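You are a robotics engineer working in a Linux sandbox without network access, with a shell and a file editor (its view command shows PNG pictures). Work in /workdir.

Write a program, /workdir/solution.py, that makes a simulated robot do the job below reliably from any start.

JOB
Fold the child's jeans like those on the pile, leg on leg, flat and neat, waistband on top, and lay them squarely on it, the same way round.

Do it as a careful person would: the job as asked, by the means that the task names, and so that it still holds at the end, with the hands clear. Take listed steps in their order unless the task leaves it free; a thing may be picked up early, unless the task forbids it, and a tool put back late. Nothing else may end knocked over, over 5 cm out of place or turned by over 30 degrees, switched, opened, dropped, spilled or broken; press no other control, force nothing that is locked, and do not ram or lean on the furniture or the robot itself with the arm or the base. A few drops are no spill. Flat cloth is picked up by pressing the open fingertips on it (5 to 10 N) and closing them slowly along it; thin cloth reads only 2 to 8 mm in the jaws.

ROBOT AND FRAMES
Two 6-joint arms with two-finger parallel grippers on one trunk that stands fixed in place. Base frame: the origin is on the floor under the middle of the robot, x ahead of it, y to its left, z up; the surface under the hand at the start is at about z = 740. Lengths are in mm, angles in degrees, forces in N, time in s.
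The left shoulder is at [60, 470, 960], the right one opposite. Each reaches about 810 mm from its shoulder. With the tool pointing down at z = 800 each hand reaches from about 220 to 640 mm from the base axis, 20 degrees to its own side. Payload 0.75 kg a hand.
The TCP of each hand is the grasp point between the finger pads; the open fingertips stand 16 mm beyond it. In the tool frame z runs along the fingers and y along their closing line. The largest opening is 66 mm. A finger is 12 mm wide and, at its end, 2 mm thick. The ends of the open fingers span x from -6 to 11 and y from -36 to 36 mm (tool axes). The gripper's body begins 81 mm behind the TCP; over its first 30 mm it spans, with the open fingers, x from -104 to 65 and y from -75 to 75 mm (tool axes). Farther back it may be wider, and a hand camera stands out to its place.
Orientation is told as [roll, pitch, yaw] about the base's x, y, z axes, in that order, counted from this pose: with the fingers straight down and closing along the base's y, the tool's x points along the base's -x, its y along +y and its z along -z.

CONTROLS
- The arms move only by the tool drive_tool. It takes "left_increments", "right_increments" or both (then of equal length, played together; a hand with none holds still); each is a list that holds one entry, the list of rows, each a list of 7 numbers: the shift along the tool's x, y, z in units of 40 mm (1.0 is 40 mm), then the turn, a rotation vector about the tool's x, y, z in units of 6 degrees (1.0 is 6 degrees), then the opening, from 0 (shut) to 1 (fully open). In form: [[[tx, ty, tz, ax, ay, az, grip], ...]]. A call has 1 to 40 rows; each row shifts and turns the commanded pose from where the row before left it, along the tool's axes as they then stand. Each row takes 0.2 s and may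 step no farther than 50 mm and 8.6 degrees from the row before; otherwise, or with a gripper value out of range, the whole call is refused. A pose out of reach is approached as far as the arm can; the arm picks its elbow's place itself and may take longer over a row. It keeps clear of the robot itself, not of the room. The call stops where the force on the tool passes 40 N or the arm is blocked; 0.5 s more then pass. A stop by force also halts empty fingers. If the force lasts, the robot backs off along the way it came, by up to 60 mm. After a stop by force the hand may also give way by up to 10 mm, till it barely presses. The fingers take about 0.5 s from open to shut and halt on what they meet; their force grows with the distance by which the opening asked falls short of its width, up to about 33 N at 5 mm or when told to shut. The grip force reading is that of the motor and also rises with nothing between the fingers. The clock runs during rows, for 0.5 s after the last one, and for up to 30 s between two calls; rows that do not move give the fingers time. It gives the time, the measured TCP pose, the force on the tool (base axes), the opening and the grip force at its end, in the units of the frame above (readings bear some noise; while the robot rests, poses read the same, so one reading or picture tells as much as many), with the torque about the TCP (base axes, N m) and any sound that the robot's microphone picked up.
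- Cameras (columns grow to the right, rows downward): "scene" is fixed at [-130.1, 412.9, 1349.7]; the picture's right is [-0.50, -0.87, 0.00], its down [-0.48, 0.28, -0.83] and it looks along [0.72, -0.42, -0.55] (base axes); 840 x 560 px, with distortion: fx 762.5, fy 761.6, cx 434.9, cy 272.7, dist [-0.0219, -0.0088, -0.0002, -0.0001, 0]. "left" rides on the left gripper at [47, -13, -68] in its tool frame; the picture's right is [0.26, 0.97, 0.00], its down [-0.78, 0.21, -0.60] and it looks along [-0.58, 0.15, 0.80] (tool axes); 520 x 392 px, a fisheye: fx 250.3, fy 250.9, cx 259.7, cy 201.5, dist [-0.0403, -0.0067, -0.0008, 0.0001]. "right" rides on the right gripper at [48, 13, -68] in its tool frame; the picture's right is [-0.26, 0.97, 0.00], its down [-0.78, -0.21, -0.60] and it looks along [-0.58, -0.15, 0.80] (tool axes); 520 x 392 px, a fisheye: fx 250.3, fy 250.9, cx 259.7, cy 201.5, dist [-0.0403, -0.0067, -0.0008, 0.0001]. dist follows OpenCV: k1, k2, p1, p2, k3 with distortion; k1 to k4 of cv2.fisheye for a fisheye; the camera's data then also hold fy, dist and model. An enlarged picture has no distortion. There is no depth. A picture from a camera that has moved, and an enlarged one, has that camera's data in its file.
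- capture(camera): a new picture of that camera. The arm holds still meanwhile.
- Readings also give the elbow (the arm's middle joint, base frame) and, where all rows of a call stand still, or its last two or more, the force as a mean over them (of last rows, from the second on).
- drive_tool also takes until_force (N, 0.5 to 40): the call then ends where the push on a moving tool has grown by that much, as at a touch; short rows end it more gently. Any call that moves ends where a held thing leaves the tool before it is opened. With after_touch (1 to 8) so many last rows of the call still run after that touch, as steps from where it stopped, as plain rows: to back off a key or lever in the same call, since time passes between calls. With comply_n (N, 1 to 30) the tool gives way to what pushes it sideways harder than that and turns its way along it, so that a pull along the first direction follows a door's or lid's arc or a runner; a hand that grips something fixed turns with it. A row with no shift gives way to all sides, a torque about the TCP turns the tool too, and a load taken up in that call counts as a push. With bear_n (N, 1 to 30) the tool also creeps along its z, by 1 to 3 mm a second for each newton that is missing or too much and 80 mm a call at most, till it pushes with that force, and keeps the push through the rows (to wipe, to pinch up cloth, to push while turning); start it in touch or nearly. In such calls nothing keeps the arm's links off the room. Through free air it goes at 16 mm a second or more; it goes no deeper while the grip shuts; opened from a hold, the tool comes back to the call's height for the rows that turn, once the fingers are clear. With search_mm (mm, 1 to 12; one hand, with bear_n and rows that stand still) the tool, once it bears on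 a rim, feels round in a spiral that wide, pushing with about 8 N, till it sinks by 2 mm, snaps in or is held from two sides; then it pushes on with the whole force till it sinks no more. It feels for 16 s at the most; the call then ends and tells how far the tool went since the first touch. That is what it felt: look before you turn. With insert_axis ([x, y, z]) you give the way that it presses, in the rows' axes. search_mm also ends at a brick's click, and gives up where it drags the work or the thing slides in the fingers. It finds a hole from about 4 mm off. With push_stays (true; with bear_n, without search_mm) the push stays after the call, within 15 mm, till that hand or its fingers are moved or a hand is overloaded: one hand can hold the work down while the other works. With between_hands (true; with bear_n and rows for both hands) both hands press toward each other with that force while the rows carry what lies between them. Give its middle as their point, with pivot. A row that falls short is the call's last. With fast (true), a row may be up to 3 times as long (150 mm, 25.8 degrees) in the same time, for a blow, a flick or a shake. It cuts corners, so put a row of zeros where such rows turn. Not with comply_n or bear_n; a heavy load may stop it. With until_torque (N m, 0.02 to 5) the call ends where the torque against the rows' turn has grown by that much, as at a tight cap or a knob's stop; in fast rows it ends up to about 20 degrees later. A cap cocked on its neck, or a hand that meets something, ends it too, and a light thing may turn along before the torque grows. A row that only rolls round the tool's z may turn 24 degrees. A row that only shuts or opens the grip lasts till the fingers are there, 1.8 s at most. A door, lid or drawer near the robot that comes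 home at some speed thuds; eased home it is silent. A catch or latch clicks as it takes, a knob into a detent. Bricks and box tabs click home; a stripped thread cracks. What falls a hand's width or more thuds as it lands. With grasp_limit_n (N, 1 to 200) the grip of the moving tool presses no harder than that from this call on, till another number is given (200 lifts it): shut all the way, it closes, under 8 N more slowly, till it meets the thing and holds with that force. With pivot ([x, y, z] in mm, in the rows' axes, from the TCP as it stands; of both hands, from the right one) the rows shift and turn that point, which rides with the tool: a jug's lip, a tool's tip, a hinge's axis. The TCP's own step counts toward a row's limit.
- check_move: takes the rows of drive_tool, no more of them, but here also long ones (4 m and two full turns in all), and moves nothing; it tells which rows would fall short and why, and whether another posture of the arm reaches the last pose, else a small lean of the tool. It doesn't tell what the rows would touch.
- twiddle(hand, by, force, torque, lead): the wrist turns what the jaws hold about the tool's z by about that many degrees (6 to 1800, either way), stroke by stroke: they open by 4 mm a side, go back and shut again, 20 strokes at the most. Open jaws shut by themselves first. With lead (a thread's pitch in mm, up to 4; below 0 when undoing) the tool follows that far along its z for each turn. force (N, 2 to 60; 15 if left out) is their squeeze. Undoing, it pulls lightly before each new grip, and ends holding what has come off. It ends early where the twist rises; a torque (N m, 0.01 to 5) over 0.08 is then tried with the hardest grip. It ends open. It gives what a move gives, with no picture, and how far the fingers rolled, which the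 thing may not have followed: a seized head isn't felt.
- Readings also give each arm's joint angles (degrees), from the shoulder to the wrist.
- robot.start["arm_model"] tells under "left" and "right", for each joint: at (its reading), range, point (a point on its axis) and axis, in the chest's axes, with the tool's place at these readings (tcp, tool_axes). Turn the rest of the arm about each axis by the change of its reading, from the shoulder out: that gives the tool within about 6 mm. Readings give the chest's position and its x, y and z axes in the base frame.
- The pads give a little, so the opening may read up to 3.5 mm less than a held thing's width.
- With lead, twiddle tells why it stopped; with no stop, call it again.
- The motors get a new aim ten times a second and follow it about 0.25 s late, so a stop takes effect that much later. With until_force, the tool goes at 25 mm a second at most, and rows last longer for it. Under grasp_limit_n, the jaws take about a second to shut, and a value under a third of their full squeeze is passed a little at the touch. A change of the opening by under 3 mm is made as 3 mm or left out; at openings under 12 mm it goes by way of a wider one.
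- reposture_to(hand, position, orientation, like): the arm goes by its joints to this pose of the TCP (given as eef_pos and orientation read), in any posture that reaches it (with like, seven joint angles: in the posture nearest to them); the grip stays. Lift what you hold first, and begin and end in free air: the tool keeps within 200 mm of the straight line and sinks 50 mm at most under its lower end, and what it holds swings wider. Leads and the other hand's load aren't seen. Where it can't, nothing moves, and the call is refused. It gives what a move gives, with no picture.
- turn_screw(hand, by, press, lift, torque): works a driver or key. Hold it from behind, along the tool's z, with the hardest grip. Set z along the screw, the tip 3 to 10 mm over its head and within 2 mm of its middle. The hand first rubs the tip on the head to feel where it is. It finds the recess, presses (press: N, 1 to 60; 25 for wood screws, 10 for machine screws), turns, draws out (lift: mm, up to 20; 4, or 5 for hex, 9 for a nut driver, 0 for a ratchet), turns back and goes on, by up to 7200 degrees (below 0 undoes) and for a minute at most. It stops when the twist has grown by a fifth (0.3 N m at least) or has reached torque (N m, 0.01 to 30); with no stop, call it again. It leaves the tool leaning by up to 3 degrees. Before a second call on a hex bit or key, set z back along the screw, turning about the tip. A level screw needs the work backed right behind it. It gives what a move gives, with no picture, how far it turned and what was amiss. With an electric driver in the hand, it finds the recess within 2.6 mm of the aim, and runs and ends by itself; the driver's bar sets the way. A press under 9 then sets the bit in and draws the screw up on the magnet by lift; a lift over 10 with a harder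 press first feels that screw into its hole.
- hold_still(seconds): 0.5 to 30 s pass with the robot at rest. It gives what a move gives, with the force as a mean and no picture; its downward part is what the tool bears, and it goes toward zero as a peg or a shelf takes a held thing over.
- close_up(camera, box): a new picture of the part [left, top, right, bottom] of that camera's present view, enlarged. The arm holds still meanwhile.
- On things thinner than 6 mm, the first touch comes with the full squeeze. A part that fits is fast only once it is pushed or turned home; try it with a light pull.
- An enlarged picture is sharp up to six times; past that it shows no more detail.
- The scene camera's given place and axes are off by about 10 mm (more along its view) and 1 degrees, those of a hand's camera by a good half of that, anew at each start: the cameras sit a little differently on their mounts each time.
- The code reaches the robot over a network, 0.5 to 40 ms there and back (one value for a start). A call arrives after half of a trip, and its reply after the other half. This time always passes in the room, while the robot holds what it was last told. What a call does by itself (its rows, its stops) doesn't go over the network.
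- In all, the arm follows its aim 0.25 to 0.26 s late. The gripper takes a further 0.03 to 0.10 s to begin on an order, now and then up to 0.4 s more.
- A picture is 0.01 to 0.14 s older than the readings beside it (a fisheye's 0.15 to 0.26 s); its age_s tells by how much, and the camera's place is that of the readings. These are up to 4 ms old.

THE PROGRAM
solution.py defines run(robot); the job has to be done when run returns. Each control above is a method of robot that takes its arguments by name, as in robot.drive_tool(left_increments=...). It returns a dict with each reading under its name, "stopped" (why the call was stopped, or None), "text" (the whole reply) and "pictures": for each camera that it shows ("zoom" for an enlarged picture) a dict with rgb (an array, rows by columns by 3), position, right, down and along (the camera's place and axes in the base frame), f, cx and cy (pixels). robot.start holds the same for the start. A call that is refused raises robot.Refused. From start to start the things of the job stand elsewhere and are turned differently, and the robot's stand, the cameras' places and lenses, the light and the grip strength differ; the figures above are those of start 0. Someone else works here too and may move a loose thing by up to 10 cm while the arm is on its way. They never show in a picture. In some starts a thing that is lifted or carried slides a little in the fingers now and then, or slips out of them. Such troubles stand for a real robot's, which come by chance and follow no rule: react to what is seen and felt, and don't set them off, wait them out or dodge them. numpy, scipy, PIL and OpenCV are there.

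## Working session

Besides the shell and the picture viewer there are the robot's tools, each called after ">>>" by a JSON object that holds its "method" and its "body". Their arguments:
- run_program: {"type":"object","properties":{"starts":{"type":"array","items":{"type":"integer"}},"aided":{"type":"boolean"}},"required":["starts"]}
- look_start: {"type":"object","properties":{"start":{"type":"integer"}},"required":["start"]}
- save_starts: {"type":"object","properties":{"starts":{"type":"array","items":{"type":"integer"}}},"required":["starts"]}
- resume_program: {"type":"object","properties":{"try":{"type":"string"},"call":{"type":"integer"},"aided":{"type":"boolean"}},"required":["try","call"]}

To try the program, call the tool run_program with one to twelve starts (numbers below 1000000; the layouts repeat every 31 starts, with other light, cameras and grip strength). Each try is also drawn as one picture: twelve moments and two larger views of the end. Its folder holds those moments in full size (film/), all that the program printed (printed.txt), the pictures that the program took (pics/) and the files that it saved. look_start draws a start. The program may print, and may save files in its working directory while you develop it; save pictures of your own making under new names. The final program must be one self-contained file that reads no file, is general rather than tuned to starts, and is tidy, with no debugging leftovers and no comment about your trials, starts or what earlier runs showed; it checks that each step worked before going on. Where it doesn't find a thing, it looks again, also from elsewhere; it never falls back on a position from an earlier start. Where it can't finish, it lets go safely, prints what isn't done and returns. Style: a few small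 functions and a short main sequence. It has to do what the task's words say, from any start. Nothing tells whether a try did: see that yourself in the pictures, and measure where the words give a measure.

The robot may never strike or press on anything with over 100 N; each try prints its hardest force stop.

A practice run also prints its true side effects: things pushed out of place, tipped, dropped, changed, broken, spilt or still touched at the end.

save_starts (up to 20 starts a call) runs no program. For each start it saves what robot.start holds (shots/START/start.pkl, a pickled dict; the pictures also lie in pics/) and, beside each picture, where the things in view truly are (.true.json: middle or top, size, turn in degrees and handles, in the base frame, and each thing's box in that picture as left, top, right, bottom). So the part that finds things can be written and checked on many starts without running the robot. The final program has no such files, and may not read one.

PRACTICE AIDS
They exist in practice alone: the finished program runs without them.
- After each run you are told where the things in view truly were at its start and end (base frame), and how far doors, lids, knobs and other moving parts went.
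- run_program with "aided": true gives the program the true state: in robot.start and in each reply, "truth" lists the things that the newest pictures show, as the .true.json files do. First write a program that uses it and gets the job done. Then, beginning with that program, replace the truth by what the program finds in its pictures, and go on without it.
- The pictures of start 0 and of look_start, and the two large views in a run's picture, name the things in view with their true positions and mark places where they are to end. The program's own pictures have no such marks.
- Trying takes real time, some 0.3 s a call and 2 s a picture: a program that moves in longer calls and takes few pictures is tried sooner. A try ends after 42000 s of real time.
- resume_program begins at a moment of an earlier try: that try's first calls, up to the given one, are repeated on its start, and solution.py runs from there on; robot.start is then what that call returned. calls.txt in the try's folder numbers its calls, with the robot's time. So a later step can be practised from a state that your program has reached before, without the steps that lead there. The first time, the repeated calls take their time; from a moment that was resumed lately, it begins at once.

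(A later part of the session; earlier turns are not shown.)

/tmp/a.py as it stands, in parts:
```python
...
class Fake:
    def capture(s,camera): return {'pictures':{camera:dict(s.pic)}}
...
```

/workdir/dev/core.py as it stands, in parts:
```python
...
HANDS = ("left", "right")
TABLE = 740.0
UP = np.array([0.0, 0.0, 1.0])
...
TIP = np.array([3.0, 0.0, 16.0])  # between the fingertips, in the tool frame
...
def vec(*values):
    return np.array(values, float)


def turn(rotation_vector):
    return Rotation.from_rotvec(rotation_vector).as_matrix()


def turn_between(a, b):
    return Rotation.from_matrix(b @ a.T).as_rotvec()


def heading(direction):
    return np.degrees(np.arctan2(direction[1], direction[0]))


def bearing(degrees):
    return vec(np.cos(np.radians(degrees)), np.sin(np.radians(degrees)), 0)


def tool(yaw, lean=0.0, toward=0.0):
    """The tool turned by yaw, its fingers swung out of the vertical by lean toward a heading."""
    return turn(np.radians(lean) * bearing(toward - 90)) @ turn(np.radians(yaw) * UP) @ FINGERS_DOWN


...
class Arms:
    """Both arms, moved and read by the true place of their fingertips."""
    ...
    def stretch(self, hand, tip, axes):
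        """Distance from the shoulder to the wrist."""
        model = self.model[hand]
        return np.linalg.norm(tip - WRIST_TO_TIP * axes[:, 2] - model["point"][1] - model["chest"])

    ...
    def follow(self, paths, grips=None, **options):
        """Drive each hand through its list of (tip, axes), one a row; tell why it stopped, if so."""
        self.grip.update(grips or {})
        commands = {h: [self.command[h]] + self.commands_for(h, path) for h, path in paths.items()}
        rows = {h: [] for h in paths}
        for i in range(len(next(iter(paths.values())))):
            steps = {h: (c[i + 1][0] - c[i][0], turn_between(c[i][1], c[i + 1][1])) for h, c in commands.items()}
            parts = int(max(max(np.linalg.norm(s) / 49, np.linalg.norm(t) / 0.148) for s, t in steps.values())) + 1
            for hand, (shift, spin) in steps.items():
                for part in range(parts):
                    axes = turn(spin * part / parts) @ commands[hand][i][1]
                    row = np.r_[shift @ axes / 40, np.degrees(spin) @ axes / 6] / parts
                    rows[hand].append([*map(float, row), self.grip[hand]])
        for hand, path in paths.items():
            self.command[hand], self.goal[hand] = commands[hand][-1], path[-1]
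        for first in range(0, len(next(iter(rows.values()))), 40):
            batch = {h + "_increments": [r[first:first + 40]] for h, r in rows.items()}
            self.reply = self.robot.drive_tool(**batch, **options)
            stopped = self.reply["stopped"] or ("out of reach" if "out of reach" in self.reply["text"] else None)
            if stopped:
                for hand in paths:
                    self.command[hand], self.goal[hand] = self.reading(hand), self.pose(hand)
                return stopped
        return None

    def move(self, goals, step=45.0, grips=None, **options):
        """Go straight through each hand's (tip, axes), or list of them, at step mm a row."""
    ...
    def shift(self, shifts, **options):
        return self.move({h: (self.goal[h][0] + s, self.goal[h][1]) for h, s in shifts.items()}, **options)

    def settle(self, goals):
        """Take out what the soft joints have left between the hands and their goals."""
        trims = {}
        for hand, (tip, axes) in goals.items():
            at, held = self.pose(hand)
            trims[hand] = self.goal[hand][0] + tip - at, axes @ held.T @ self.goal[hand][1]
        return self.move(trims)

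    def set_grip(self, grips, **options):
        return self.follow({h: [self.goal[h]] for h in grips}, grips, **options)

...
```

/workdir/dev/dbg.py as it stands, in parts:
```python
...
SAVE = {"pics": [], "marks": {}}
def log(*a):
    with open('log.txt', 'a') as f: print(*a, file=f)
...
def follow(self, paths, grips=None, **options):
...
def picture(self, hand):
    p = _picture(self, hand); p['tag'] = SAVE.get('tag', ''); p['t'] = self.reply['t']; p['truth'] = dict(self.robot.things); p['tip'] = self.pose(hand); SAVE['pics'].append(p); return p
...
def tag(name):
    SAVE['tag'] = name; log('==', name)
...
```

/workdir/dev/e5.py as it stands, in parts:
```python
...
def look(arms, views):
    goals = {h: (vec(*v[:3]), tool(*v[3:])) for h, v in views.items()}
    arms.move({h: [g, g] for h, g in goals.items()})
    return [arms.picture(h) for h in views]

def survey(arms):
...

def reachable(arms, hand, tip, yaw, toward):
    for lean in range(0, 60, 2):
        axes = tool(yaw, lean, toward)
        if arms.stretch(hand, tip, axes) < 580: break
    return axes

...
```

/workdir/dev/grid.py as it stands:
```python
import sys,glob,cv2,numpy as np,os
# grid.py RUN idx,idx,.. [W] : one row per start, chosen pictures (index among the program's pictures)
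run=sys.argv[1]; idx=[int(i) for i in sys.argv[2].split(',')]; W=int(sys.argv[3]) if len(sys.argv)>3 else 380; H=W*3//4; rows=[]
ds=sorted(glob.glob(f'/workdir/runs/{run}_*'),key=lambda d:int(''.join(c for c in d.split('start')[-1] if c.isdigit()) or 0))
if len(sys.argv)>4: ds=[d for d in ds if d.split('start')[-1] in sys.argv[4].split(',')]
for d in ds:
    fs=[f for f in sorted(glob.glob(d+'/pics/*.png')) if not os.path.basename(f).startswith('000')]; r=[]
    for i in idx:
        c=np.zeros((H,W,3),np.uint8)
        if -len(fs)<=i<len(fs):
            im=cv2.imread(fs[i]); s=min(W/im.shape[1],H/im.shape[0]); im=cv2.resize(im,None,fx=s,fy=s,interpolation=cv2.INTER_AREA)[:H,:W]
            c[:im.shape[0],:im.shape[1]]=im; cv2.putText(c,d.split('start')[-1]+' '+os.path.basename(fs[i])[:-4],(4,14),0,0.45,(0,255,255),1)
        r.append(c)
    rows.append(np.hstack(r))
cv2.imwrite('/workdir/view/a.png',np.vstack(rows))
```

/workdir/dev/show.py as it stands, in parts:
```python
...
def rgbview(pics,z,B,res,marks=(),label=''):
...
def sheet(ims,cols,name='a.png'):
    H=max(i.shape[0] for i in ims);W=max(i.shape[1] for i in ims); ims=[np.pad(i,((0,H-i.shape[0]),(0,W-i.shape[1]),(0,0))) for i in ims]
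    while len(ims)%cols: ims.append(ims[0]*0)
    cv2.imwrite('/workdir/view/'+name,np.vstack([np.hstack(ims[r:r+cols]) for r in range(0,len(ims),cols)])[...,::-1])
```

```bash
cd /workdir && cat runs/009_start0/log.txt | cut -c1-220; for s in 31 62 93 124 155 15 26 14 8; do echo "--- $s"; grep -E "errors|misfit|!!|Traceback" runs/009_start$s/log.txt | cut -c1-200; done
```

```text
      truth own [[270, -217, 749], [645, -207, 749], [568, 435, 748], [317, 428, 751]] box [[645, -207], [568, 435], [317, 428], [270, -217]] top 759.0 neck [440.0, 432.0, 742.0]
{'l': (25, 112), 'r': (619, 172)}
== survey
#3 t=2.5 l goal=[400, 330, 1020] off=[0, 0, 0] ang=[ 0.1 -0.2 -0.2] F=[-8, 2, -3] w=65.9 
#3 t=2.5 r goal=[400, -385, 1030] off=[-4, 1, 1] ang=[ 0.9  0.  -0. ] F=[-5, -1, -3] w=65.9 
#6 t=4.8 l goal=[380, 200, 1020] off=[3, 1, 2] ang=[ 0.2 -0.4  0.1] F=[-9, 6, -4] w=65.9 
#6 t=4.8 r goal=[320, -120, 975] off=[-1, -2, 3] ang=[ 0.4 -0.1  0.1] F=[-3, -4, -1] w=65.9 
#9 t=7.3 l goal=[340, 300, 900] off=[1, -1, -4] ang=[0.9 0.8 0.1] F=[5, -3, 0] w=65.9 
#9 t=7.3 r goal=[330, -150, 900] off=[0, 1, -5] ang=[-0.6  0.8 -0.4] F=[5, 6, 0] w=65.9 
#12 t=9.4 l goal=[500, 400, 900] off=[-1, -1, 2] ang=[0. 0. 0.] F=[-7, 1, -1] w=65.9 
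#12 t=9.4 r goal=[480, -230, 900] off=[-2, 1, 5] ang=[ 0.6 -0.   0. ] F=[-6, -2, -1] w=65.9 
#15 t=14.3 l goal=[540, 250, 870] off=[1, 2, 2] ang=[-0.1  0.2 -0. ] F=[-9, 4, 0] w=65.9 
#15 t=14.3 r goal=[470, -120, 900] off=[0, -1, 4] ang=[ 0.6 -0.   0.1] F=[-8, -7, -1] w=65.9 
#18 t=17.0 l goal=[520, 330, 850] off=[-1, 1, -13] ang=[ 0.6  1.6 -0.1] F=[8, -3, -1] w=65.9 
#18 t=17.0 r goal=[540, -150, 870] off=[-3, 2, -14] ang=[-0.5  1.5 -0.1] F=[7, 6, -1] w=65.9 
left errors [-0.5 -0.1 -0.1  0.3  0.3 -7.1 -0.  -0.3 -0.3] [-4.5  3.2 10.6]
right errors [-1.5 -0.7  0.5  4.6 -0.2 -1.6  0.1 -0.2  0.2] [-4.4 -2.  -3.9]
misfit [ 4  5  3 10  3  4  5  8  7  8  7  8  4  6] cpu 2.3437977099999996
== grasp
#21 t=21.0 l goal=[555, 409, 765] off=[2, -1, 6] ang=[-0.3 -0.  -0.1] F=[0, 0, 2] w=65.9 
#21 t=21.0 r goal=[629, -183, 765] off=[0, 4, 8] ang=[0.8 0.2 0.1] F=[0, 0, 1] w=65.9 
#22 t=21.7 l goal=[553, 411, 759] off=[4, -2, 5] ang=[-0.4 -0.4 -0.2] F=[2, 0, 3] w=65.9 
#22 t=21.7 r goal=[629, -187, 757] off=[0, 6, 8] ang=[ 1.2 -0.1  0.4] F=[2, 2, 1] w=65.9 
      truth own [[270, -217, 749], [650, -203, 751], [570, 435, 748], [318, 428, 751]] box [[650, -203], [570, 435], [318, 428], [270, -217]] top 759.0 neck [442.0, 432.0, 742.0]
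#25 t=23.0 l goal=[553, 411, 728] off=[6, -2, 15] ang=[-0.4 -1.1 -0.3] F=[-2, 0, 13] w=65.9 
#25 t=23.0 r goal=[629, -187, 726] off=[5, 7, 21] ang=[ 1.6 -1.  -0. ] F=[-10, -6, 12] w=65.9 
      truth own [[269, -212, 749], [638, -179, 751], [569, 395, 746], [328, 433, 751]] box [[642, -177], [583, 388], [328, 433], [269, -212]] top 766.0 neck [453.0, 431.0, 742.0]
#26 t=28.5 l goal=[553, 411, 728] off=[8, -17, 15] ang=[-1.4 -1.9 -0.3] F=[-3, -7, 12] w=8.5 
#26 t=28.5 r goal=[629, -187, 726] off=[2, 20, 22] ang=[ 2.3 -1.4  0.7] F=[-5, 2, 10] w=7.4 
== arc
      truth own [[269, -212, 749], [465, -185, 859], [451, 399, 840], [326, 432, 751]] box [[465, -185], [438, 433], [326, 432], [269, -212]] top 874.0 neck [438.0, 433.0, 762.0]
#29 t=30.6 l goal=[443, 407, 845] off=[-1, -10, -9] ang=[-0.9  1.4 -0.4] F=[6, -9, -1] w=8.5 
#29 t=30.6 r goal=[457, -187, 860] off=[-4, 12, -6] ang=[1.  1.2 0.5] F=[4, 13, -1] w=7.0 
      truth own [[269, -212, 749], [301, -184, 774], [348, 399, 768], [326, 432, 748]] box [[409, 434], [326, 432], [234, -191], [377, -210]] top 790.0 neck [380.0, 430.0, 766.0]
#31 t=32.7 l goal=[331, 404, 756] off=[9, -8, 7] ang=[-0.6 -1.6 -0.3] F=[1, -9, 3] w=8.5 
#31 t=32.7 r goal=[285, -191, 756] off=[5, 15, 14] ang=[ 2.6 -1.2  0.2] F=[2, 11, 1] w=7.0 
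      truth own [[269, -212, 748], [297, -189, 763], [341, 400, 762], [325, 432, 747]] box [[408, 434], [309, 422], [228, -191], [377, -210]] top 781.0 neck [378.0, 430.0, 765.0]
#32 t=33.5 l goal=[322, 412, 749] off=[11, -14, 8] ang=[-1.1 -2.1 -1.6] F=[1, -18, 4] w=8.9 
#32 t=33.5 r goal=[280, -207, 742] off=[5, 25, 17] ang=[ 4.1 -1.6  0.9] F=[2, 18, 2] w=7.8 
== release
      truth own [[268, -210, 748], [299, -193, 751], [338, 419, 763], [325, 433, 746]] box [[409, 434], [303, 423], [228, -173], [377, -210]] top 775.0 neck [379.0, 431.0, 764.0]
#36 t=34.6 l goal=[322, 412, 749] off=[9, -4, 6] ang=[-0.7 -1.2 -0.2] F=[0, -1, 1] w=40.0 
#36 t=34.6 r goal=[280, -207, 742] off=[4, 9, 9] ang=[ 1.3 -0.7  0.1] F=[0, 1, 1] w=39.6 
      truth own [[268, -211, 748], [301, -192, 753], [318, 419, 782], [325, 433, 747]] box [[409, 434], [291, 414], [228, -172], [377, -210]] top 787.0 neck [379.0, 431.0, 766.0]
#37 t=35.7 l goal=[322, 412, 829] off=[-3, 2, -8] ang=[0.4 1.  0.2] F=[0, 1, -5] w=40.0 
#37 t=35.7 r goal=[280, -207, 822] off=[-2, -2, -7] ang=[-0.6  0.5  0.2] F=[0, 0, -3] w=39.6 
== after
#38 t=37.5 l goal=[340, 300, 1000] off=[1, 2, 0] ang=[-0.1 -0.5  0.2] F=[-6, 4, -2] w=40.0 
#38 t=37.5 r goal=[300, -120, 960] off=[-2, 0, 3] ang=[ 0.3 -0.6  0.2] F=[-5, -5, -2] w=39.6 
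#41 t=40.8 l goal=[340, 130, 980] off=[1, 2, -1] ang=[ 0.3 -0.4 -0.2] F=[-6, 6, -1] w=40.0 
#41 t=40.8 r goal=[400, -200, 900] off=[-1, 2, -7] ang=[-0.4  0.9  0. ] F=[6, 5, 0] w=39.6 
--- 31
left errors [-0.3  0.5 -0.9  0.3  0.5 -7.3 -0.4 -0.4 -0.1] [ 4.3 -3.7 -2.5]
right errors [-1.7 -0.5  0.5  4.4 -0.3 -1.7 -0.4  0.1  0.2] [-6.4 -8.4 -4.4]
misfit [5 5 6 9 4 4 6 8 8 9 8 8 5 7] cpu 2.7412145599999995
--- 62
left errors [-0.1  0.2 -0.4  0.2  0.4 -7.2 -0.8  0.1  0.4] [5.6 0.6 4. ]
right errors [-1.5 -1.1  1.4  4.5 -0.9 -1.3  0.4 -0.3  0.3] [-0.5 -3.7  8.5]
misfit [ 4  7  4 10  4  5  6  8  8 10  7  9  5  7] cpu 2.632189704
--- 93
left errors [-0.4 -0.1 -0.1  0.4  0.2 -7.4 -0.7  0.   0.1] [-8.2  0.1  6.3]
right errors [-1.4 -0.3  0.1  4.4  0.  -1.5  0.1  0.1 -0.1] [-7.8  2.4 -4.1]
misfit [4 6 4 9 4 5 6 9 7 9 7 9 5 7] cpu 2.9467363749999995
--- 124
left errors [-0.3  0.3 -0.5  0.3  0.5 -7.3 -0.8  0.4 -0.2] [-0.3  3.1  4.4]
right errors [-1.5 -0.9  0.8  4.5 -0.3 -1.5  0.5 -0.4  0.2] [ 7.4 -0.3 -4.8]
misfit [ 4  6  3 14  4  5  6  8  7  9  7  8  5  7] cpu 2.6704642510000003
   !! left hand out of reach, approached as far as the arm can: row 7 (row 7: the arm would meet the robot's body; short by 8.0 mm and 0.0 degrees)
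   !! left hand out of reach, approached as far as the arm can: row 1 (row 1: the arm would meet the robot's body; short by 20.0 mm and 2.0 degrees)
--- 155
left errors [-0.2  0.1 -0.1  0.4  0.2 -7.1 -0.3 -0.2  0. ] [-2.6 -3.7  0.6]
right errors [-1.5 -0.9  1.   4.4 -0.4 -1.2 -0.  -0.2  0.1] [ 0.7 -0.4 -1.4]
misfit [ 5  5  4 11  4  4  6  9  7  9  7  8  5  7] cpu 2.7393284070000004
--- 15
left errors [ 0.6 -0.  -0.5 -3.4  1.   0.3  0.1 -0.1 -0.5] [ 5.6  4.6 -1.7]
right errors [-0.5 -0.2 -0.   3.1 -2.  -1.4 -0.3  0.3 -0.2] [ 2.1 -1.4  2. ]
misfit [4 6 4 9 5 5 7 8 7 9 6 8 7 7] cpu 2.464725627
--- 26
left errors [-0.2 -0.2  0.  -0.4  0.6  3.2 -0.1 -0.  -0.3] [-1.3  2.9  1.2]
right errors [ 0.6 -0.3  0.1 -0.7 -1.4 -0.8 -0.3 -0.1 -0.1] [-4.1 -0.4 -2.5]
misfit [5 5 4 8 4 6 5 9 7 8 8 6 5 4] cpu 2.5688897730000004
   !! left hand out of reach, approached as far as the arm can: row 7 (row 7: the arm would meet the robot's body; short by 10.0 mm and 0.0 degrees)
   !! right hand out of reach, approached as far as the arm can: row 7 (row 7: the arm would meet the robot's body; short by 23.0 mm and 1.0 degrees)
   !! left hand out of reach, approached as far as the arm can: row 1 (row 1: the arm would meet the robot's body; short by 17.0 mm and 1.0 degrees)
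   !! right hand out of reach, approached as far as the arm can: row 1 (row 1: the arm would meet the robot's body; short by 37.0 mm and 2.0 degrees)
--- 14
left errors [-2.  -0.5  0.4  5.   1.7 -0.7 -0.9 -0.  -0.1] [4.5 2.4 7.5]
right errors [ 0.2 -0.4  0.3  1.2 -0.2  2.  -0.3 -0.5 -0.1] [-2.1  2.2 -3.7]
misfit [ 5  7  6 12  6  6  8  9  8  8  9  8  6  7] cpu 2.61577386
--- 8
left errors [ 0.5  0.5 -1.1  1.6 -1.   1.9  0.5  0.1  0.1] [-0.4  2.5 -3.3]
right errors [-0.9 -0.8  0.5 -2.4  3.2 -1.4  0.1 -0.1  0.4] [-2.2 -2.1 -1.3]
misfit [ 5  5  4 15  4  5  5  9  7  9  9  8  4  5] cpu 2.760684308
   !! left hand out of reach, approached as far as the arm can: row 7 (row 7: the arm would meet the robot's body; short by 11.0 mm and 1.0 degrees)
   !! left hand out of reach, approached as far as the arm can: row 1 (row 1: the arm would meet the robot's body; short by 16.0 mm and 1.0 degrees)
```

```bash
cd /workdir && cat > dev/mos.py <<'E'
# mos.py RUN tag[,tag] z x0,x1,y0,y1 res cols [starts]
from show import *
run,tags,z,B,res,cols=sys.argv[1:7]; B=[float(b) for b in B.split(',')]
ds=sorted(glob.glob(f'/workdir/runs/{run}_*'),key=lambda d:int(''.join(c for c in d.split('start')[-1] if c.isdigit()) or 0))
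if len(sys.argv)>7: ds=[d for s in sys.argv[7].split(',') for d in ds if d.split('start')[-1]==s]
ims=[]
for d in ds:
    S=pickle.load(open(d+'/log.pkl','rb'))
    for t in tags.split(','):
        ps=[p for p in S['pics'] if p['tag']==t]
        if not ps: ims.append(np.zeros((10,10,3),np.uint8)); continue
        tr=ps[-1]['truth']; marks=list(tr.get('small jeans',{}).get('own_corners',[]))+list(S['marks'].get(t,[]))
        ims.append(rgbview(ps,float(z),B,float(res),marks,d.split('start')[-1]+' '+t))
sheet(ims,int(cols))
E
cd dev && python3 mos.py 009 after 752 150,560,-300,520 1.4 3
```

```text
(no output)
```

View /workdir/view/a.png

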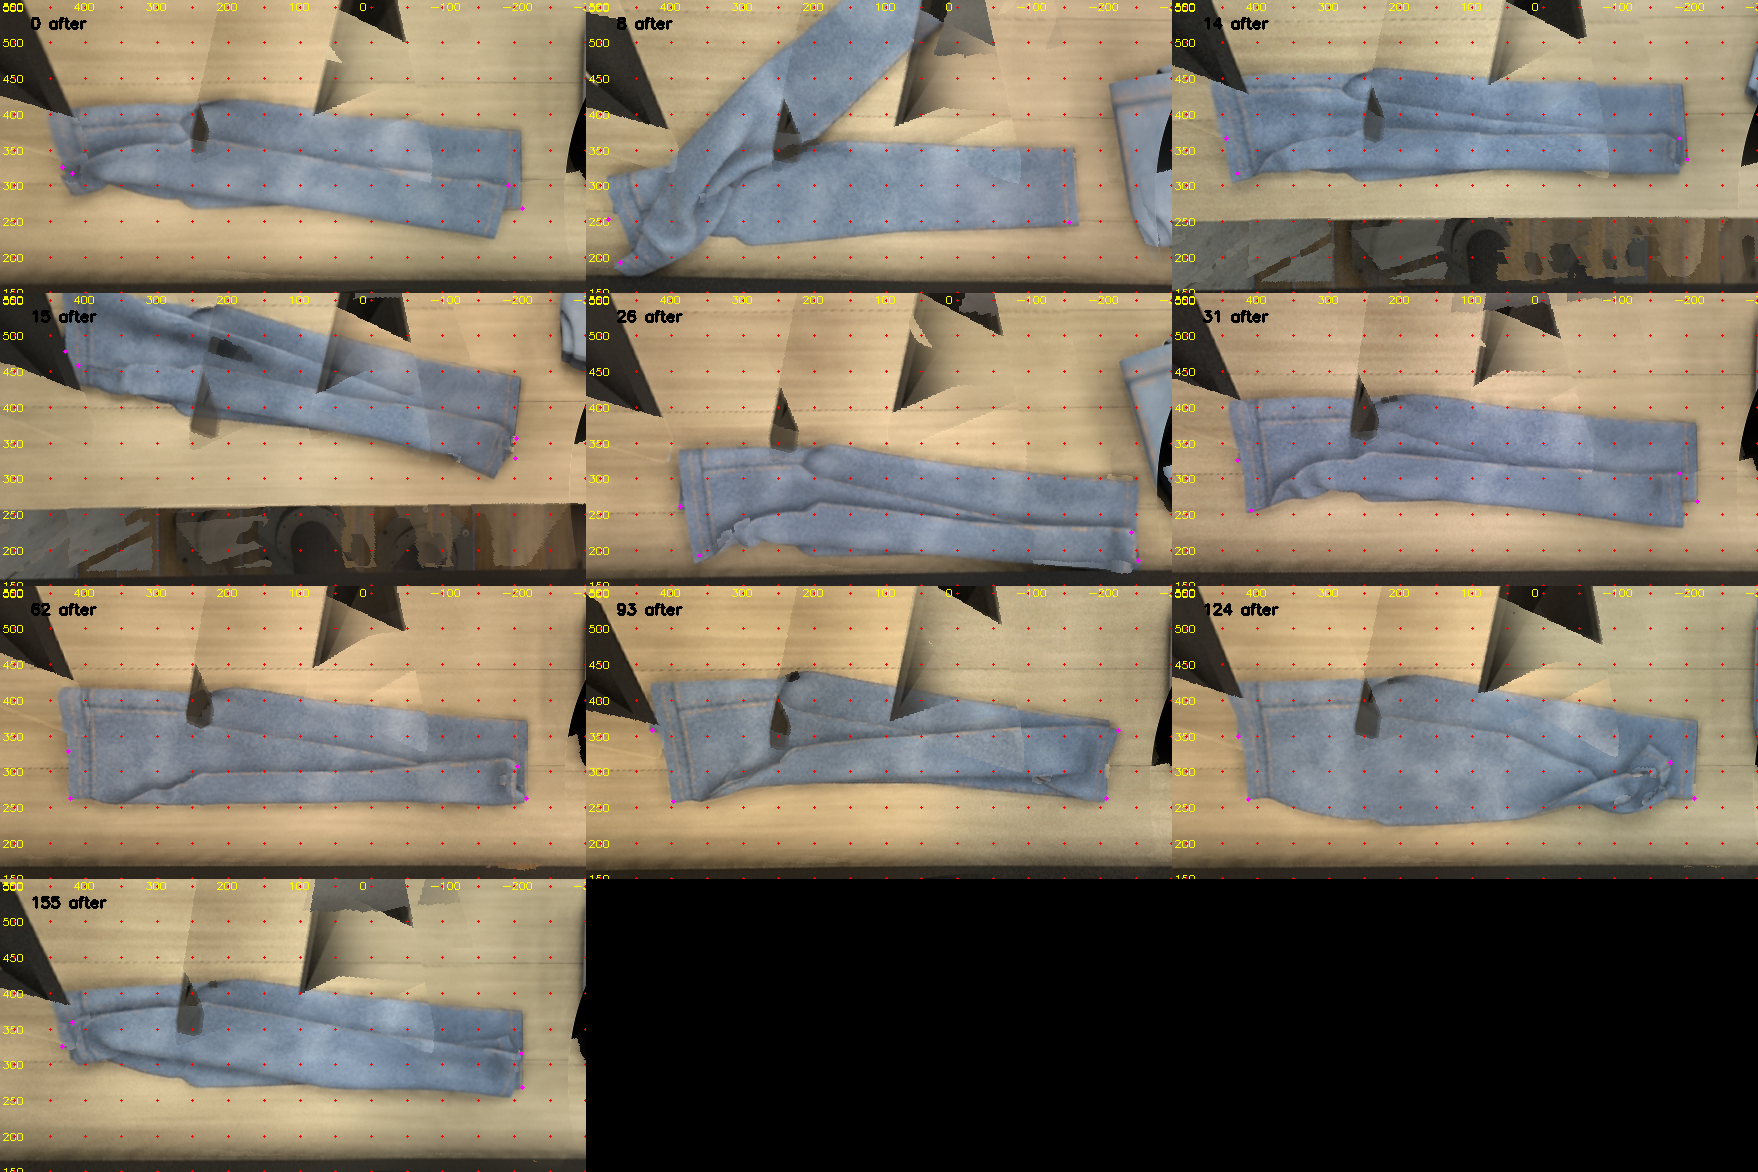

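```bash
cd /workdir && for s in 31 62 93 124 155 15 26 14 8; do echo "--- $s"; sed -n '/== grasp/,/== release/p' runs/009_start$s/log.txt | grep '^#' | sed -n '5,10p' | cut -c1-130; done; sed -n 20,30p runs/009_start0/calls.txt | cut -c1-200; python3 dev/grid.py 009 14,15,16,17,18,19 300 31,124,8,14
```

```text
--- 31
#25 t=23.5 l goal=[577, 346, 729] off=[5, -2, 12] ang=[-0.  -1.1 -0.2] F=[-1, 0, 10] w=66.0 
#25 t=23.5 r goal=[626, -171, 729] off=[3, 7, 17] ang=[ 1.1 -0.7  0.1] F=[1, 1, 7] w=66.0 
#26 t=26.0 l goal=[577, 346, 729] off=[6, -8, 12] ang=[-0.8 -1.4 -0.2] F=[4, -4, 14] w=4.1 
#26 t=26.0 r goal=[626, -171, 729] off=[1, 14, 17] ang=[ 1.7 -1.2  0.7] F=[-3, 2, 8] w=4.1 
#29 t=28.2 l goal=[445, 342, 865] off=[-1, -8, -9] ang=[-0.5  1.5 -0.4] F=[6, -9, -3] w=3.8 
#29 t=28.2 r goal=[456, -168, 860] off=[-7, 7, -10] ang=[ 0.5  1.  -0. ] F=[4, 11, -2] w=4.0 
--- 62
#25 t=22.7 l goal=[607, 286, 741] off=[2, -2, 7] ang=[-0.6 -0.3  0.1] F=[1, 0, 2] w=66.1 
#25 t=22.7 r goal=[622, -189, 741] off=[-1, 7, 6] ang=[1.  0.3 0. ] F=[-6, -4, 5] w=66.1 
#26 t=24.0 l goal=[607, 286, 741] off=[4, -2, 1] ang=[-0.6 -0.7  0.1] F=[-6, 3, 10] w=66.1 {'bear_n': 7}
#26 t=24.0 r goal=[622, -189, 741] off=[1, 7, 5] ang=[1.2 0.  0.1] F=[-10, -5, 8] w=65.8 {'bear_n': 7}
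#27 t=29.5 l goal=[607, 286, 741] off=[4, -9, 1] ang=[-1.2 -1.  -0.3] F=[2, -3, 9] w=3.8 {'bear_n': 7}
#27 t=29.5 r goal=[622, -189, 741] off=[4, 14, 6] ang=[ 1.7 -0.8  0.2] F=[-9, -2, 9] w=6.1 {'bear_n': 7}
--- 93
#25 t=25.3 l goal=[589, 324, 726] off=[6, 1, 18] ang=[-0.2 -1.   0. ] F=[-7, 2, 16] w=66.0 
#25 t=25.3 r goal=[596, -190, 726] off=[2, 7, 19] ang=[ 1.4 -0.5  0.2] F=[-7, -4, 10] w=65.7 
#26 t=30.8 l goal=[589, 324, 726] off=[8, -6, 18] ang=[-0.8 -1.5 -0.1] F=[-3, -2, 13] w=3.6 
#26 t=30.8 r goal=[596, -190, 726] off=[1, 17, 19] ang=[ 2.1 -1.4  0.4] F=[2, 6, 11] w=6.3 
#29 t=32.9 l goal=[445, 322, 876] off=[1, -8, -9] ang=[-0.3  1.5 -0.3] F=[6, -8, -3] w=3.5 
#29 t=32.9 r goal=[457, -187, 860] off=[-3, 7, -6] ang=[0.7 1.5 0.1] F=[6, 10, -1] w=4.5 
--- 124
#25 t=25.0 l goal=[619, 265, 724] off=[4, 0, 18] ang=[-0.3 -1.   0.1] F=[7, -2, 15] w=65.9 
#25 t=25.0 r goal=[627, -127, 732] off=[3, 6, 17] ang=[ 0.8 -0.6  0.4] F=[-7, -4, 12] w=65.9 
#26 t=30.3 l goal=[619, 265, 724] off=[3, -6, 18] ang=[-0.8 -1.1 -0.4] F=[-4, 0, 12] w=7.8 {'grasp_limit_n': 7}
#26 t=30.3 r goal=[627, -127, 732] off=[3, 11, 17] ang=[ 1.6 -1.2  0.3] F=[2, 3, 8] w=9.5 {'grasp_limit_n': 7}
#27 t=31.5 l goal=[619, 265, 724] off=[3, -7, 18] ang=[-0.8 -1.1 -0.4] F=[-3, -1, 11] w=7.8 {'grasp_limit_n': 200}
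#27 t=31.5 r goal=[627, -127, 732] off=[2, 12, 17] ang=[ 1.7 -1.2  0.5] F=[2, 3, 9] w=4.1 {'grasp_limit_n': 200}
--- 155
#25 t=23.4 l goal=[540, 410, 731] off=[4, -1, 11] ang=[-0.2 -0.7 -0.4] F=[-6, 2, 10] w=65.9 
#25 t=23.4 r goal=[616, -189, 730] off=[3, 6, 17] ang=[ 1.2 -0.6  0.1] F=[-8, -5, 10] w=65.9 
#26 t=29.0 l goal=[540, 410, 731] off=[6, -16, 11] ang=[-1.  -1.3 -0.6] F=[-4, -7, 9] w=4.9 
#26 t=29.0 r goal=[616, -189, 730] off=[0, 19, 17] ang=[ 2.3 -1.   0.8] F=[3, 8, 9] w=7.7 
#29 t=31.1 l goal=[443, 407, 835] off=[1, -10, -6] ang=[-0.6  1.  -0.5] F=[7, -10, -1] w=4.9 
#29 t=31.1 r goal=[457, -187, 860] off=[-4, 13, -7] ang=[0.9 1.4 0.3] F=[4, 14, -2] w=7.7 
--- 15
#25 t=23.6 l goal=[717, 313, 731] off=[5, -3, 17] ang=[-0.4 -0.8 -0.3] F=[-12, 2, 11] w=65.9 
#25 t=23.6 r goal=[688, -221, 734] off=[2, 6, 13] ang=[ 1.3 -0.5 -0.2] F=[-9, -5, 9] w=65.9 
#26 t=29.1 l goal=[717, 313, 731] off=[7, -9, 18] ang=[-0.6 -1.7 -0.3] F=[0, -2, 10] w=8.3 
#26 t=29.1 r goal=[688, -221, 734] off=[4, 13, 16] ang=[ 1.5 -1.1  0.5] F=[-5, -1, 8] w=6.1 
#29 t=31.3 l goal=[583, 327, 865] off=[-2, -7, -16] ang=[-0.3  1.6 -0.3] F=[7, -6, -3] w=8.0 
#29 t=31.3 r goal=[521, -199, 860] off=[-4, 6, -14] ang=[0.1 1.6 0.3] F=[7, 10, -2] w=4.2 
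--- 26
#25 t=23.0 l goal=[503, 298, 726] off=[7, 0, 17] ang=[-0.2 -1.1  0.2] F=[-8, 3, 18] w=66.1 
#25 t=23.0 r goal=[536, -234, 724] off=[5, 7, 20] ang=[ 1.6 -1.1  0.6] F=[-11, -6, 17] w=65.8 
#26 t=25.5 l goal=[503, 298, 726] off=[9, -7, 18] ang=[-0.8 -1.9 -0.1] F=[-2, -2, 14] w=4.5 
#26 t=25.5 r goal=[536, -234, 724] off=[4, 17, 20] ang=[ 2.2 -1.3  0.3] F=[-8, 2, 14] w=6.6 
#29 t=27.5 l goal=[372, 300, 865] off=[0, -6, -6] ang=[-0.   1.  -0.3] F=[4, -9, -2] w=4.2 
#29 t=27.5 r goal=[371, -229, 860] off=[-2, 7, -4] ang=[0.8 0.9 0. ] F=[5, 10, -2] w=5.9 
--- 14
#25 t=23.0 l goal=[622, 377, 729] off=[4, -4, 15] ang=[-0.6 -0.7 -0.1] F=[-9, 1, 13] w=66.0 
#25 t=23.0 r goal=[695, -158, 734] off=[2, 7, 14] ang=[ 1.5 -0.4 -0.3] F=[-8, -5, 10] w=65.8 
#26 t=28.6 l goal=[622, 377, 729] off=[7, -13, 15] ang=[-1.5 -1.5 -0.5] F=[4, -5, 14] w=6.5 
#26 t=28.6 r goal=[695, -158, 734] off=[0, 18, 16] ang=[ 1.8 -1.   0.8] F=[-5, 1, 9] w=3.6 
#29 t=30.5 l goal=[490, 363, 865] off=[1, -9, -9] ang=[-1.   1.4 -0.3] F=[7, -8, -1] w=5.5 
#29 t=30.5 r goal=[526, -165, 860] off=[-1, 10, -14] ang=[0.2 1.3 0.7] F=[5, 10, -2] w=3.6 
--- 8
#25 t=23.1 l goal=[504, 430, 727] off=[6, -3, 15] ang=[-0.1 -1.2  0. ] F=[-4, 0, 19] w=65.9 
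#25 t=23.1 r goal=[602, -97, 731] off=[4, 6, 19] ang=[ 1.1 -0.9  1. ] F=[-8, -7, 12] w=65.9 
#26 t=28.6 l goal=[504, 430, 727] off=[9, -3, 15] ang=[-0.3 -2.  -0.1] F=[-1, -1, 19] w=7.0 
#26 t=28.6 r goal=[602, -97, 731] off=[7, 5, 19] ang=[ 1.3 -1.3  0.4] F=[-6, -5, 9] w=0.0 
#29 t=30.6 l goal=[373, 411, 865] off=[2, -1, -5] ang=[0.1 0.7 0.1] F=[6, -1, -1] w=5.9 
#29 t=30.6 r goal=[437, -115, 860] off=[1, 0, -13] ang=[-0.6  1.1 -0.3] F=[5, 6, 0] w=0.0 
20 17.1 s capture
21 21.0 s drive_tool
22 21.7 s drive_tool
23 21.8 s capture
24 21.8 s capture
25 23.0 s drive_tool
26 28.5 s drive_tool
27 28.6 s capture
28 28.6 s capture
29 30.6 s drive_tool
30 30.6 s capture
```

View /workdir/view/a.png

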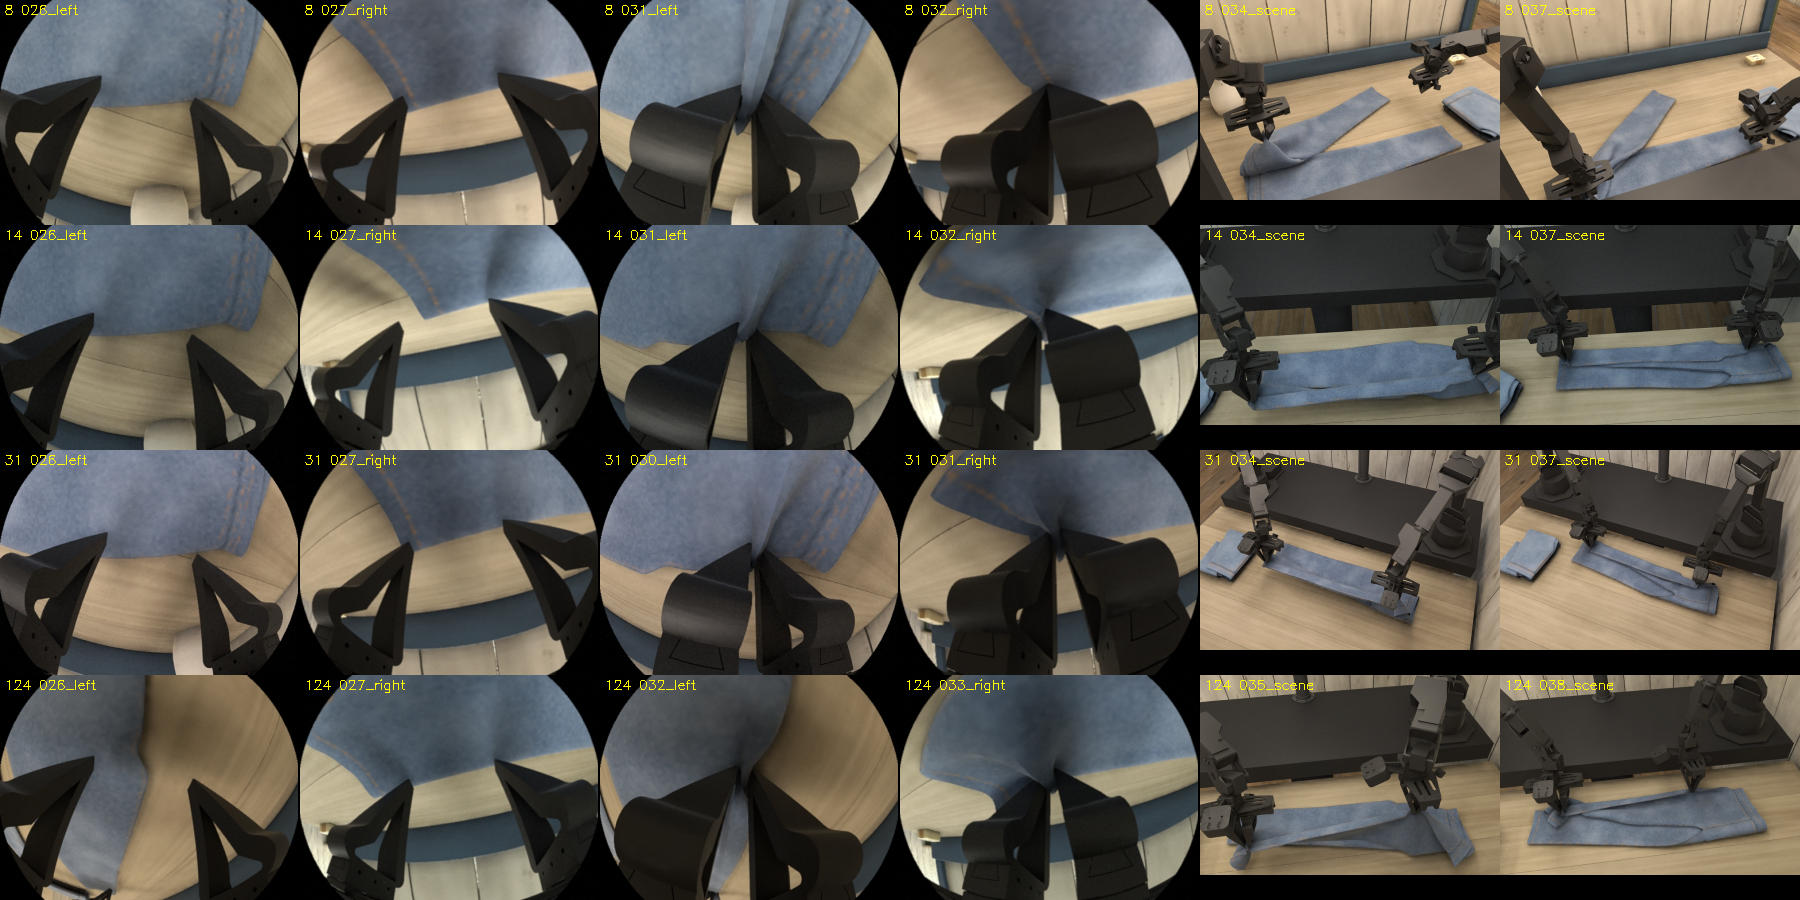

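```bash
cd /workdir
python3 - <<'E'
import re
s=open('dev/core.py').read()
s=s.replace('''        """Drive each hand through its list of (tip, axes), one a row; tell why it stopped, if so."""
        self.grip.update(grips or {})
''','''        """Drive each hand through its list of (tip, axes), one a row; tell why it stopped, if so."""
        openings = {h: np.linspace(self.grip[h], (grips or {}).get(h, self.grip[h]), len(paths[h]) + 1) for h in paths}
        self.grip.update(grips or {})
''').replace("rows[hand].append([*map(float, row), self.grip[hand]])","rows[hand].append([*map(float, row), float(openings[hand][i + 1])])")
open('dev/core.py','w').write(s)
e=open('dev/e5.py').read()
open('dev/sv.py','w').write(e[:e.index('def reachable')])
E
cat > dev/e6.py <<'E'

def leaning(arms, hand, tip, across):
    """Tool closing along the heading 'across', leaning along the edge just enough to reach; None if it can't."""
    radial = heading(tip - arms.model[hand]["point"][1])
    yaw = across - 90 if np.cos(np.radians(across - 90 - radial)) > 0 else across + 90
    for lean in range(0, 42, 2):
        if arms.stretch(hand, tip, tool(yaw, lean, yaw)) < 580: return yaw, lean

BASE = dict(l=(130, 132, 18), r=(605, 148, -45), H=105, rows=6, rel=0, z=25)
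VAR = {340.5: {}, 342.5: dict(r=(602, 140, -90)), 336.2: dict(r=(590, 150, -30), l=(60, 105, 18)), 427.0: dict(r=(585, 128, -45), l=(175, 140, 0)),
       441.3: dict(H=130, rel=15), 405.1: dict(rows=12, H=90), 347.1: dict(r=(602, 150, -90), l=(35, 90, 45), H=130), 339.4: dict(r=(612, 155, -45), l=(130, 140, 18), z=45, map=1)}

def body_map(arms, robot):
    out = []
    def ask(hand, poses):
        p0, R0 = arms.command[hand]; rows = []
        for tip, R in poses:
            p = tip - R @ TIP; rows.append([*map(float, (p - p0) @ R0 / 40), *map(float, np.degrees(turn_between(R0, R)) @ R0 / 6), 1.0]); p0, R0 = p, R
        try: return robot.check_move(**{hand + '_increments': [rows]})['text']
        except robot.Refused as e: return 'REFUSED ' + str(e)
    for hand, ys in (('left', (150, 300, 420)), ('right', (-400, -220, -60))):
        for y in ys:
            for yaw in (-90, -45, 0, 45, 90, 135):
                for lean in (-20, 0, 20):
                    R = tool(yaw, lean, 0); out.append((hand, y, yaw, lean, ask(hand, [(vec(380, y, 900), R), (vec(380, y, 760), R), (vec(100, y, 760), R)])))
    for y in (-200, -100, 0, 100):
        for hd in (0, 20, 40, 60):
            for side in (90, -90):
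                R = tool(hd + side, 55, hd); out.append(('scoop', y, hd, side, ask('right', [(vec(450, y, 900), tool(hd + side)), (vec(520, y, 770), R), (vec(200, y, 770), R)])))
    SAVE['map'] = out

def main(robot):
    arms = Arms(robot); c = dict(BASE, **VAR.get(robot.start['left_eef_pos'][0], {})); log(c)
    if c.get('map'): body_map(arms, robot)
    tag('survey'); survey(arms)
    K = np.array(robot.things['small jeans']['own_corners'])[:, :2]
    O = (K[2] + K[3]) / 2; U = (K[0] + K[1]) / 2 - O; U /= np.linalg.norm(U); W = vec(-U[1], U[0])
    P = lambda u, v, z: vec(*(O + u * U + v * W), TABLE + z)
    az = heading(W); G = {'left': c['l'], 'right': c['r']}; S = {}
    for h, (u, v, a) in G.items():
        for _ in range(12):
            found = leaning(arms, h, P(u, v, 0) + 33 * bearing(az + a), az + a)
            if found: break
            a += 5 if h == 'left' else -5
        S[h] = (u, v, a, *found); log(h, S[h])
    at = lambda z, out: {h: (P(u, v, z) + out * bearing(az + a), tool(yaw, lean, yaw)) for h, (u, v, a, yaw, lean) in S.items()}
    tag('grasp')
    arms.move({h: [at(80, 33)[h], at(30, 33)[h]] for h in G}); arms.settle(at(30, 33))
    [arms.picture(h) for h in HANDS]
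    arms.shift({h: -33 * UP for h in G}, step=12)
    arms.shift({h: -33 * bearing(az + S[h][2]) for h in G}, step=33.1 / c['rows'], grips={h: 0.0 for h in G})
    arms.follow({h: [arms.goal[h]] * 3 for h in G})
    [arms.picture(h) for h in HANDS]
    tag('arc'); paths = {}; N = 16
    for h, (u, v, a, yaw, lean) in S.items():
        H = 0.92 * v if h == 'left' else c['H']; paths[h] = []
        for s in np.arange(1, N + 1) / N:
            k = np.clip((s - 0.15) / 0.65, 0, 1)
            R = turn(np.radians(c['rel'] * s) * bearing(az - 90)) @ tool(yaw - 2 * a * k, lean * max(0, 1 - 2 * s), yaw)
            slack = 8 * np.sin(np.pi * s) * (1 if h == 'left' else -1)
            paths[h].append((P(u + slack, v * np.cos(np.pi * s), H * np.sin(np.pi * s) + c['z'] * s * s + 6 * (1 - s)), R))
    arms.follow({h: p[:8] for h, p in paths.items()}); robot.capture(camera='scene')
    arms.follow({h: p[8:] for h, p in paths.items()}); arms.settle({h: p[-1] for h, p in paths.items()})
    robot.capture(camera='scene'); [arms.picture(h) for h in HANDS]
    tag('release')
    arms.set_grip({h: 1.0 for h in G})
    arms.shift({h: 80 * UP for h in G}, step=30)
    tag('after')
    look(arms, dict(left=(340, 330, 1000, 0, 25, 180), right=(300, -120, 960, 0, 18, 180)))
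    look(arms, dict(left=(340, 130, 980, 0, 22, 180), right=(400, -200, 900, 90, 0, 0)))
    robot.capture(camera='scene')
E
cat dev/core.py dev/dbg.py dev/sv.py dev/e6.py > solution.py && python3 -c "import solution"
```

```text
(no output)
```

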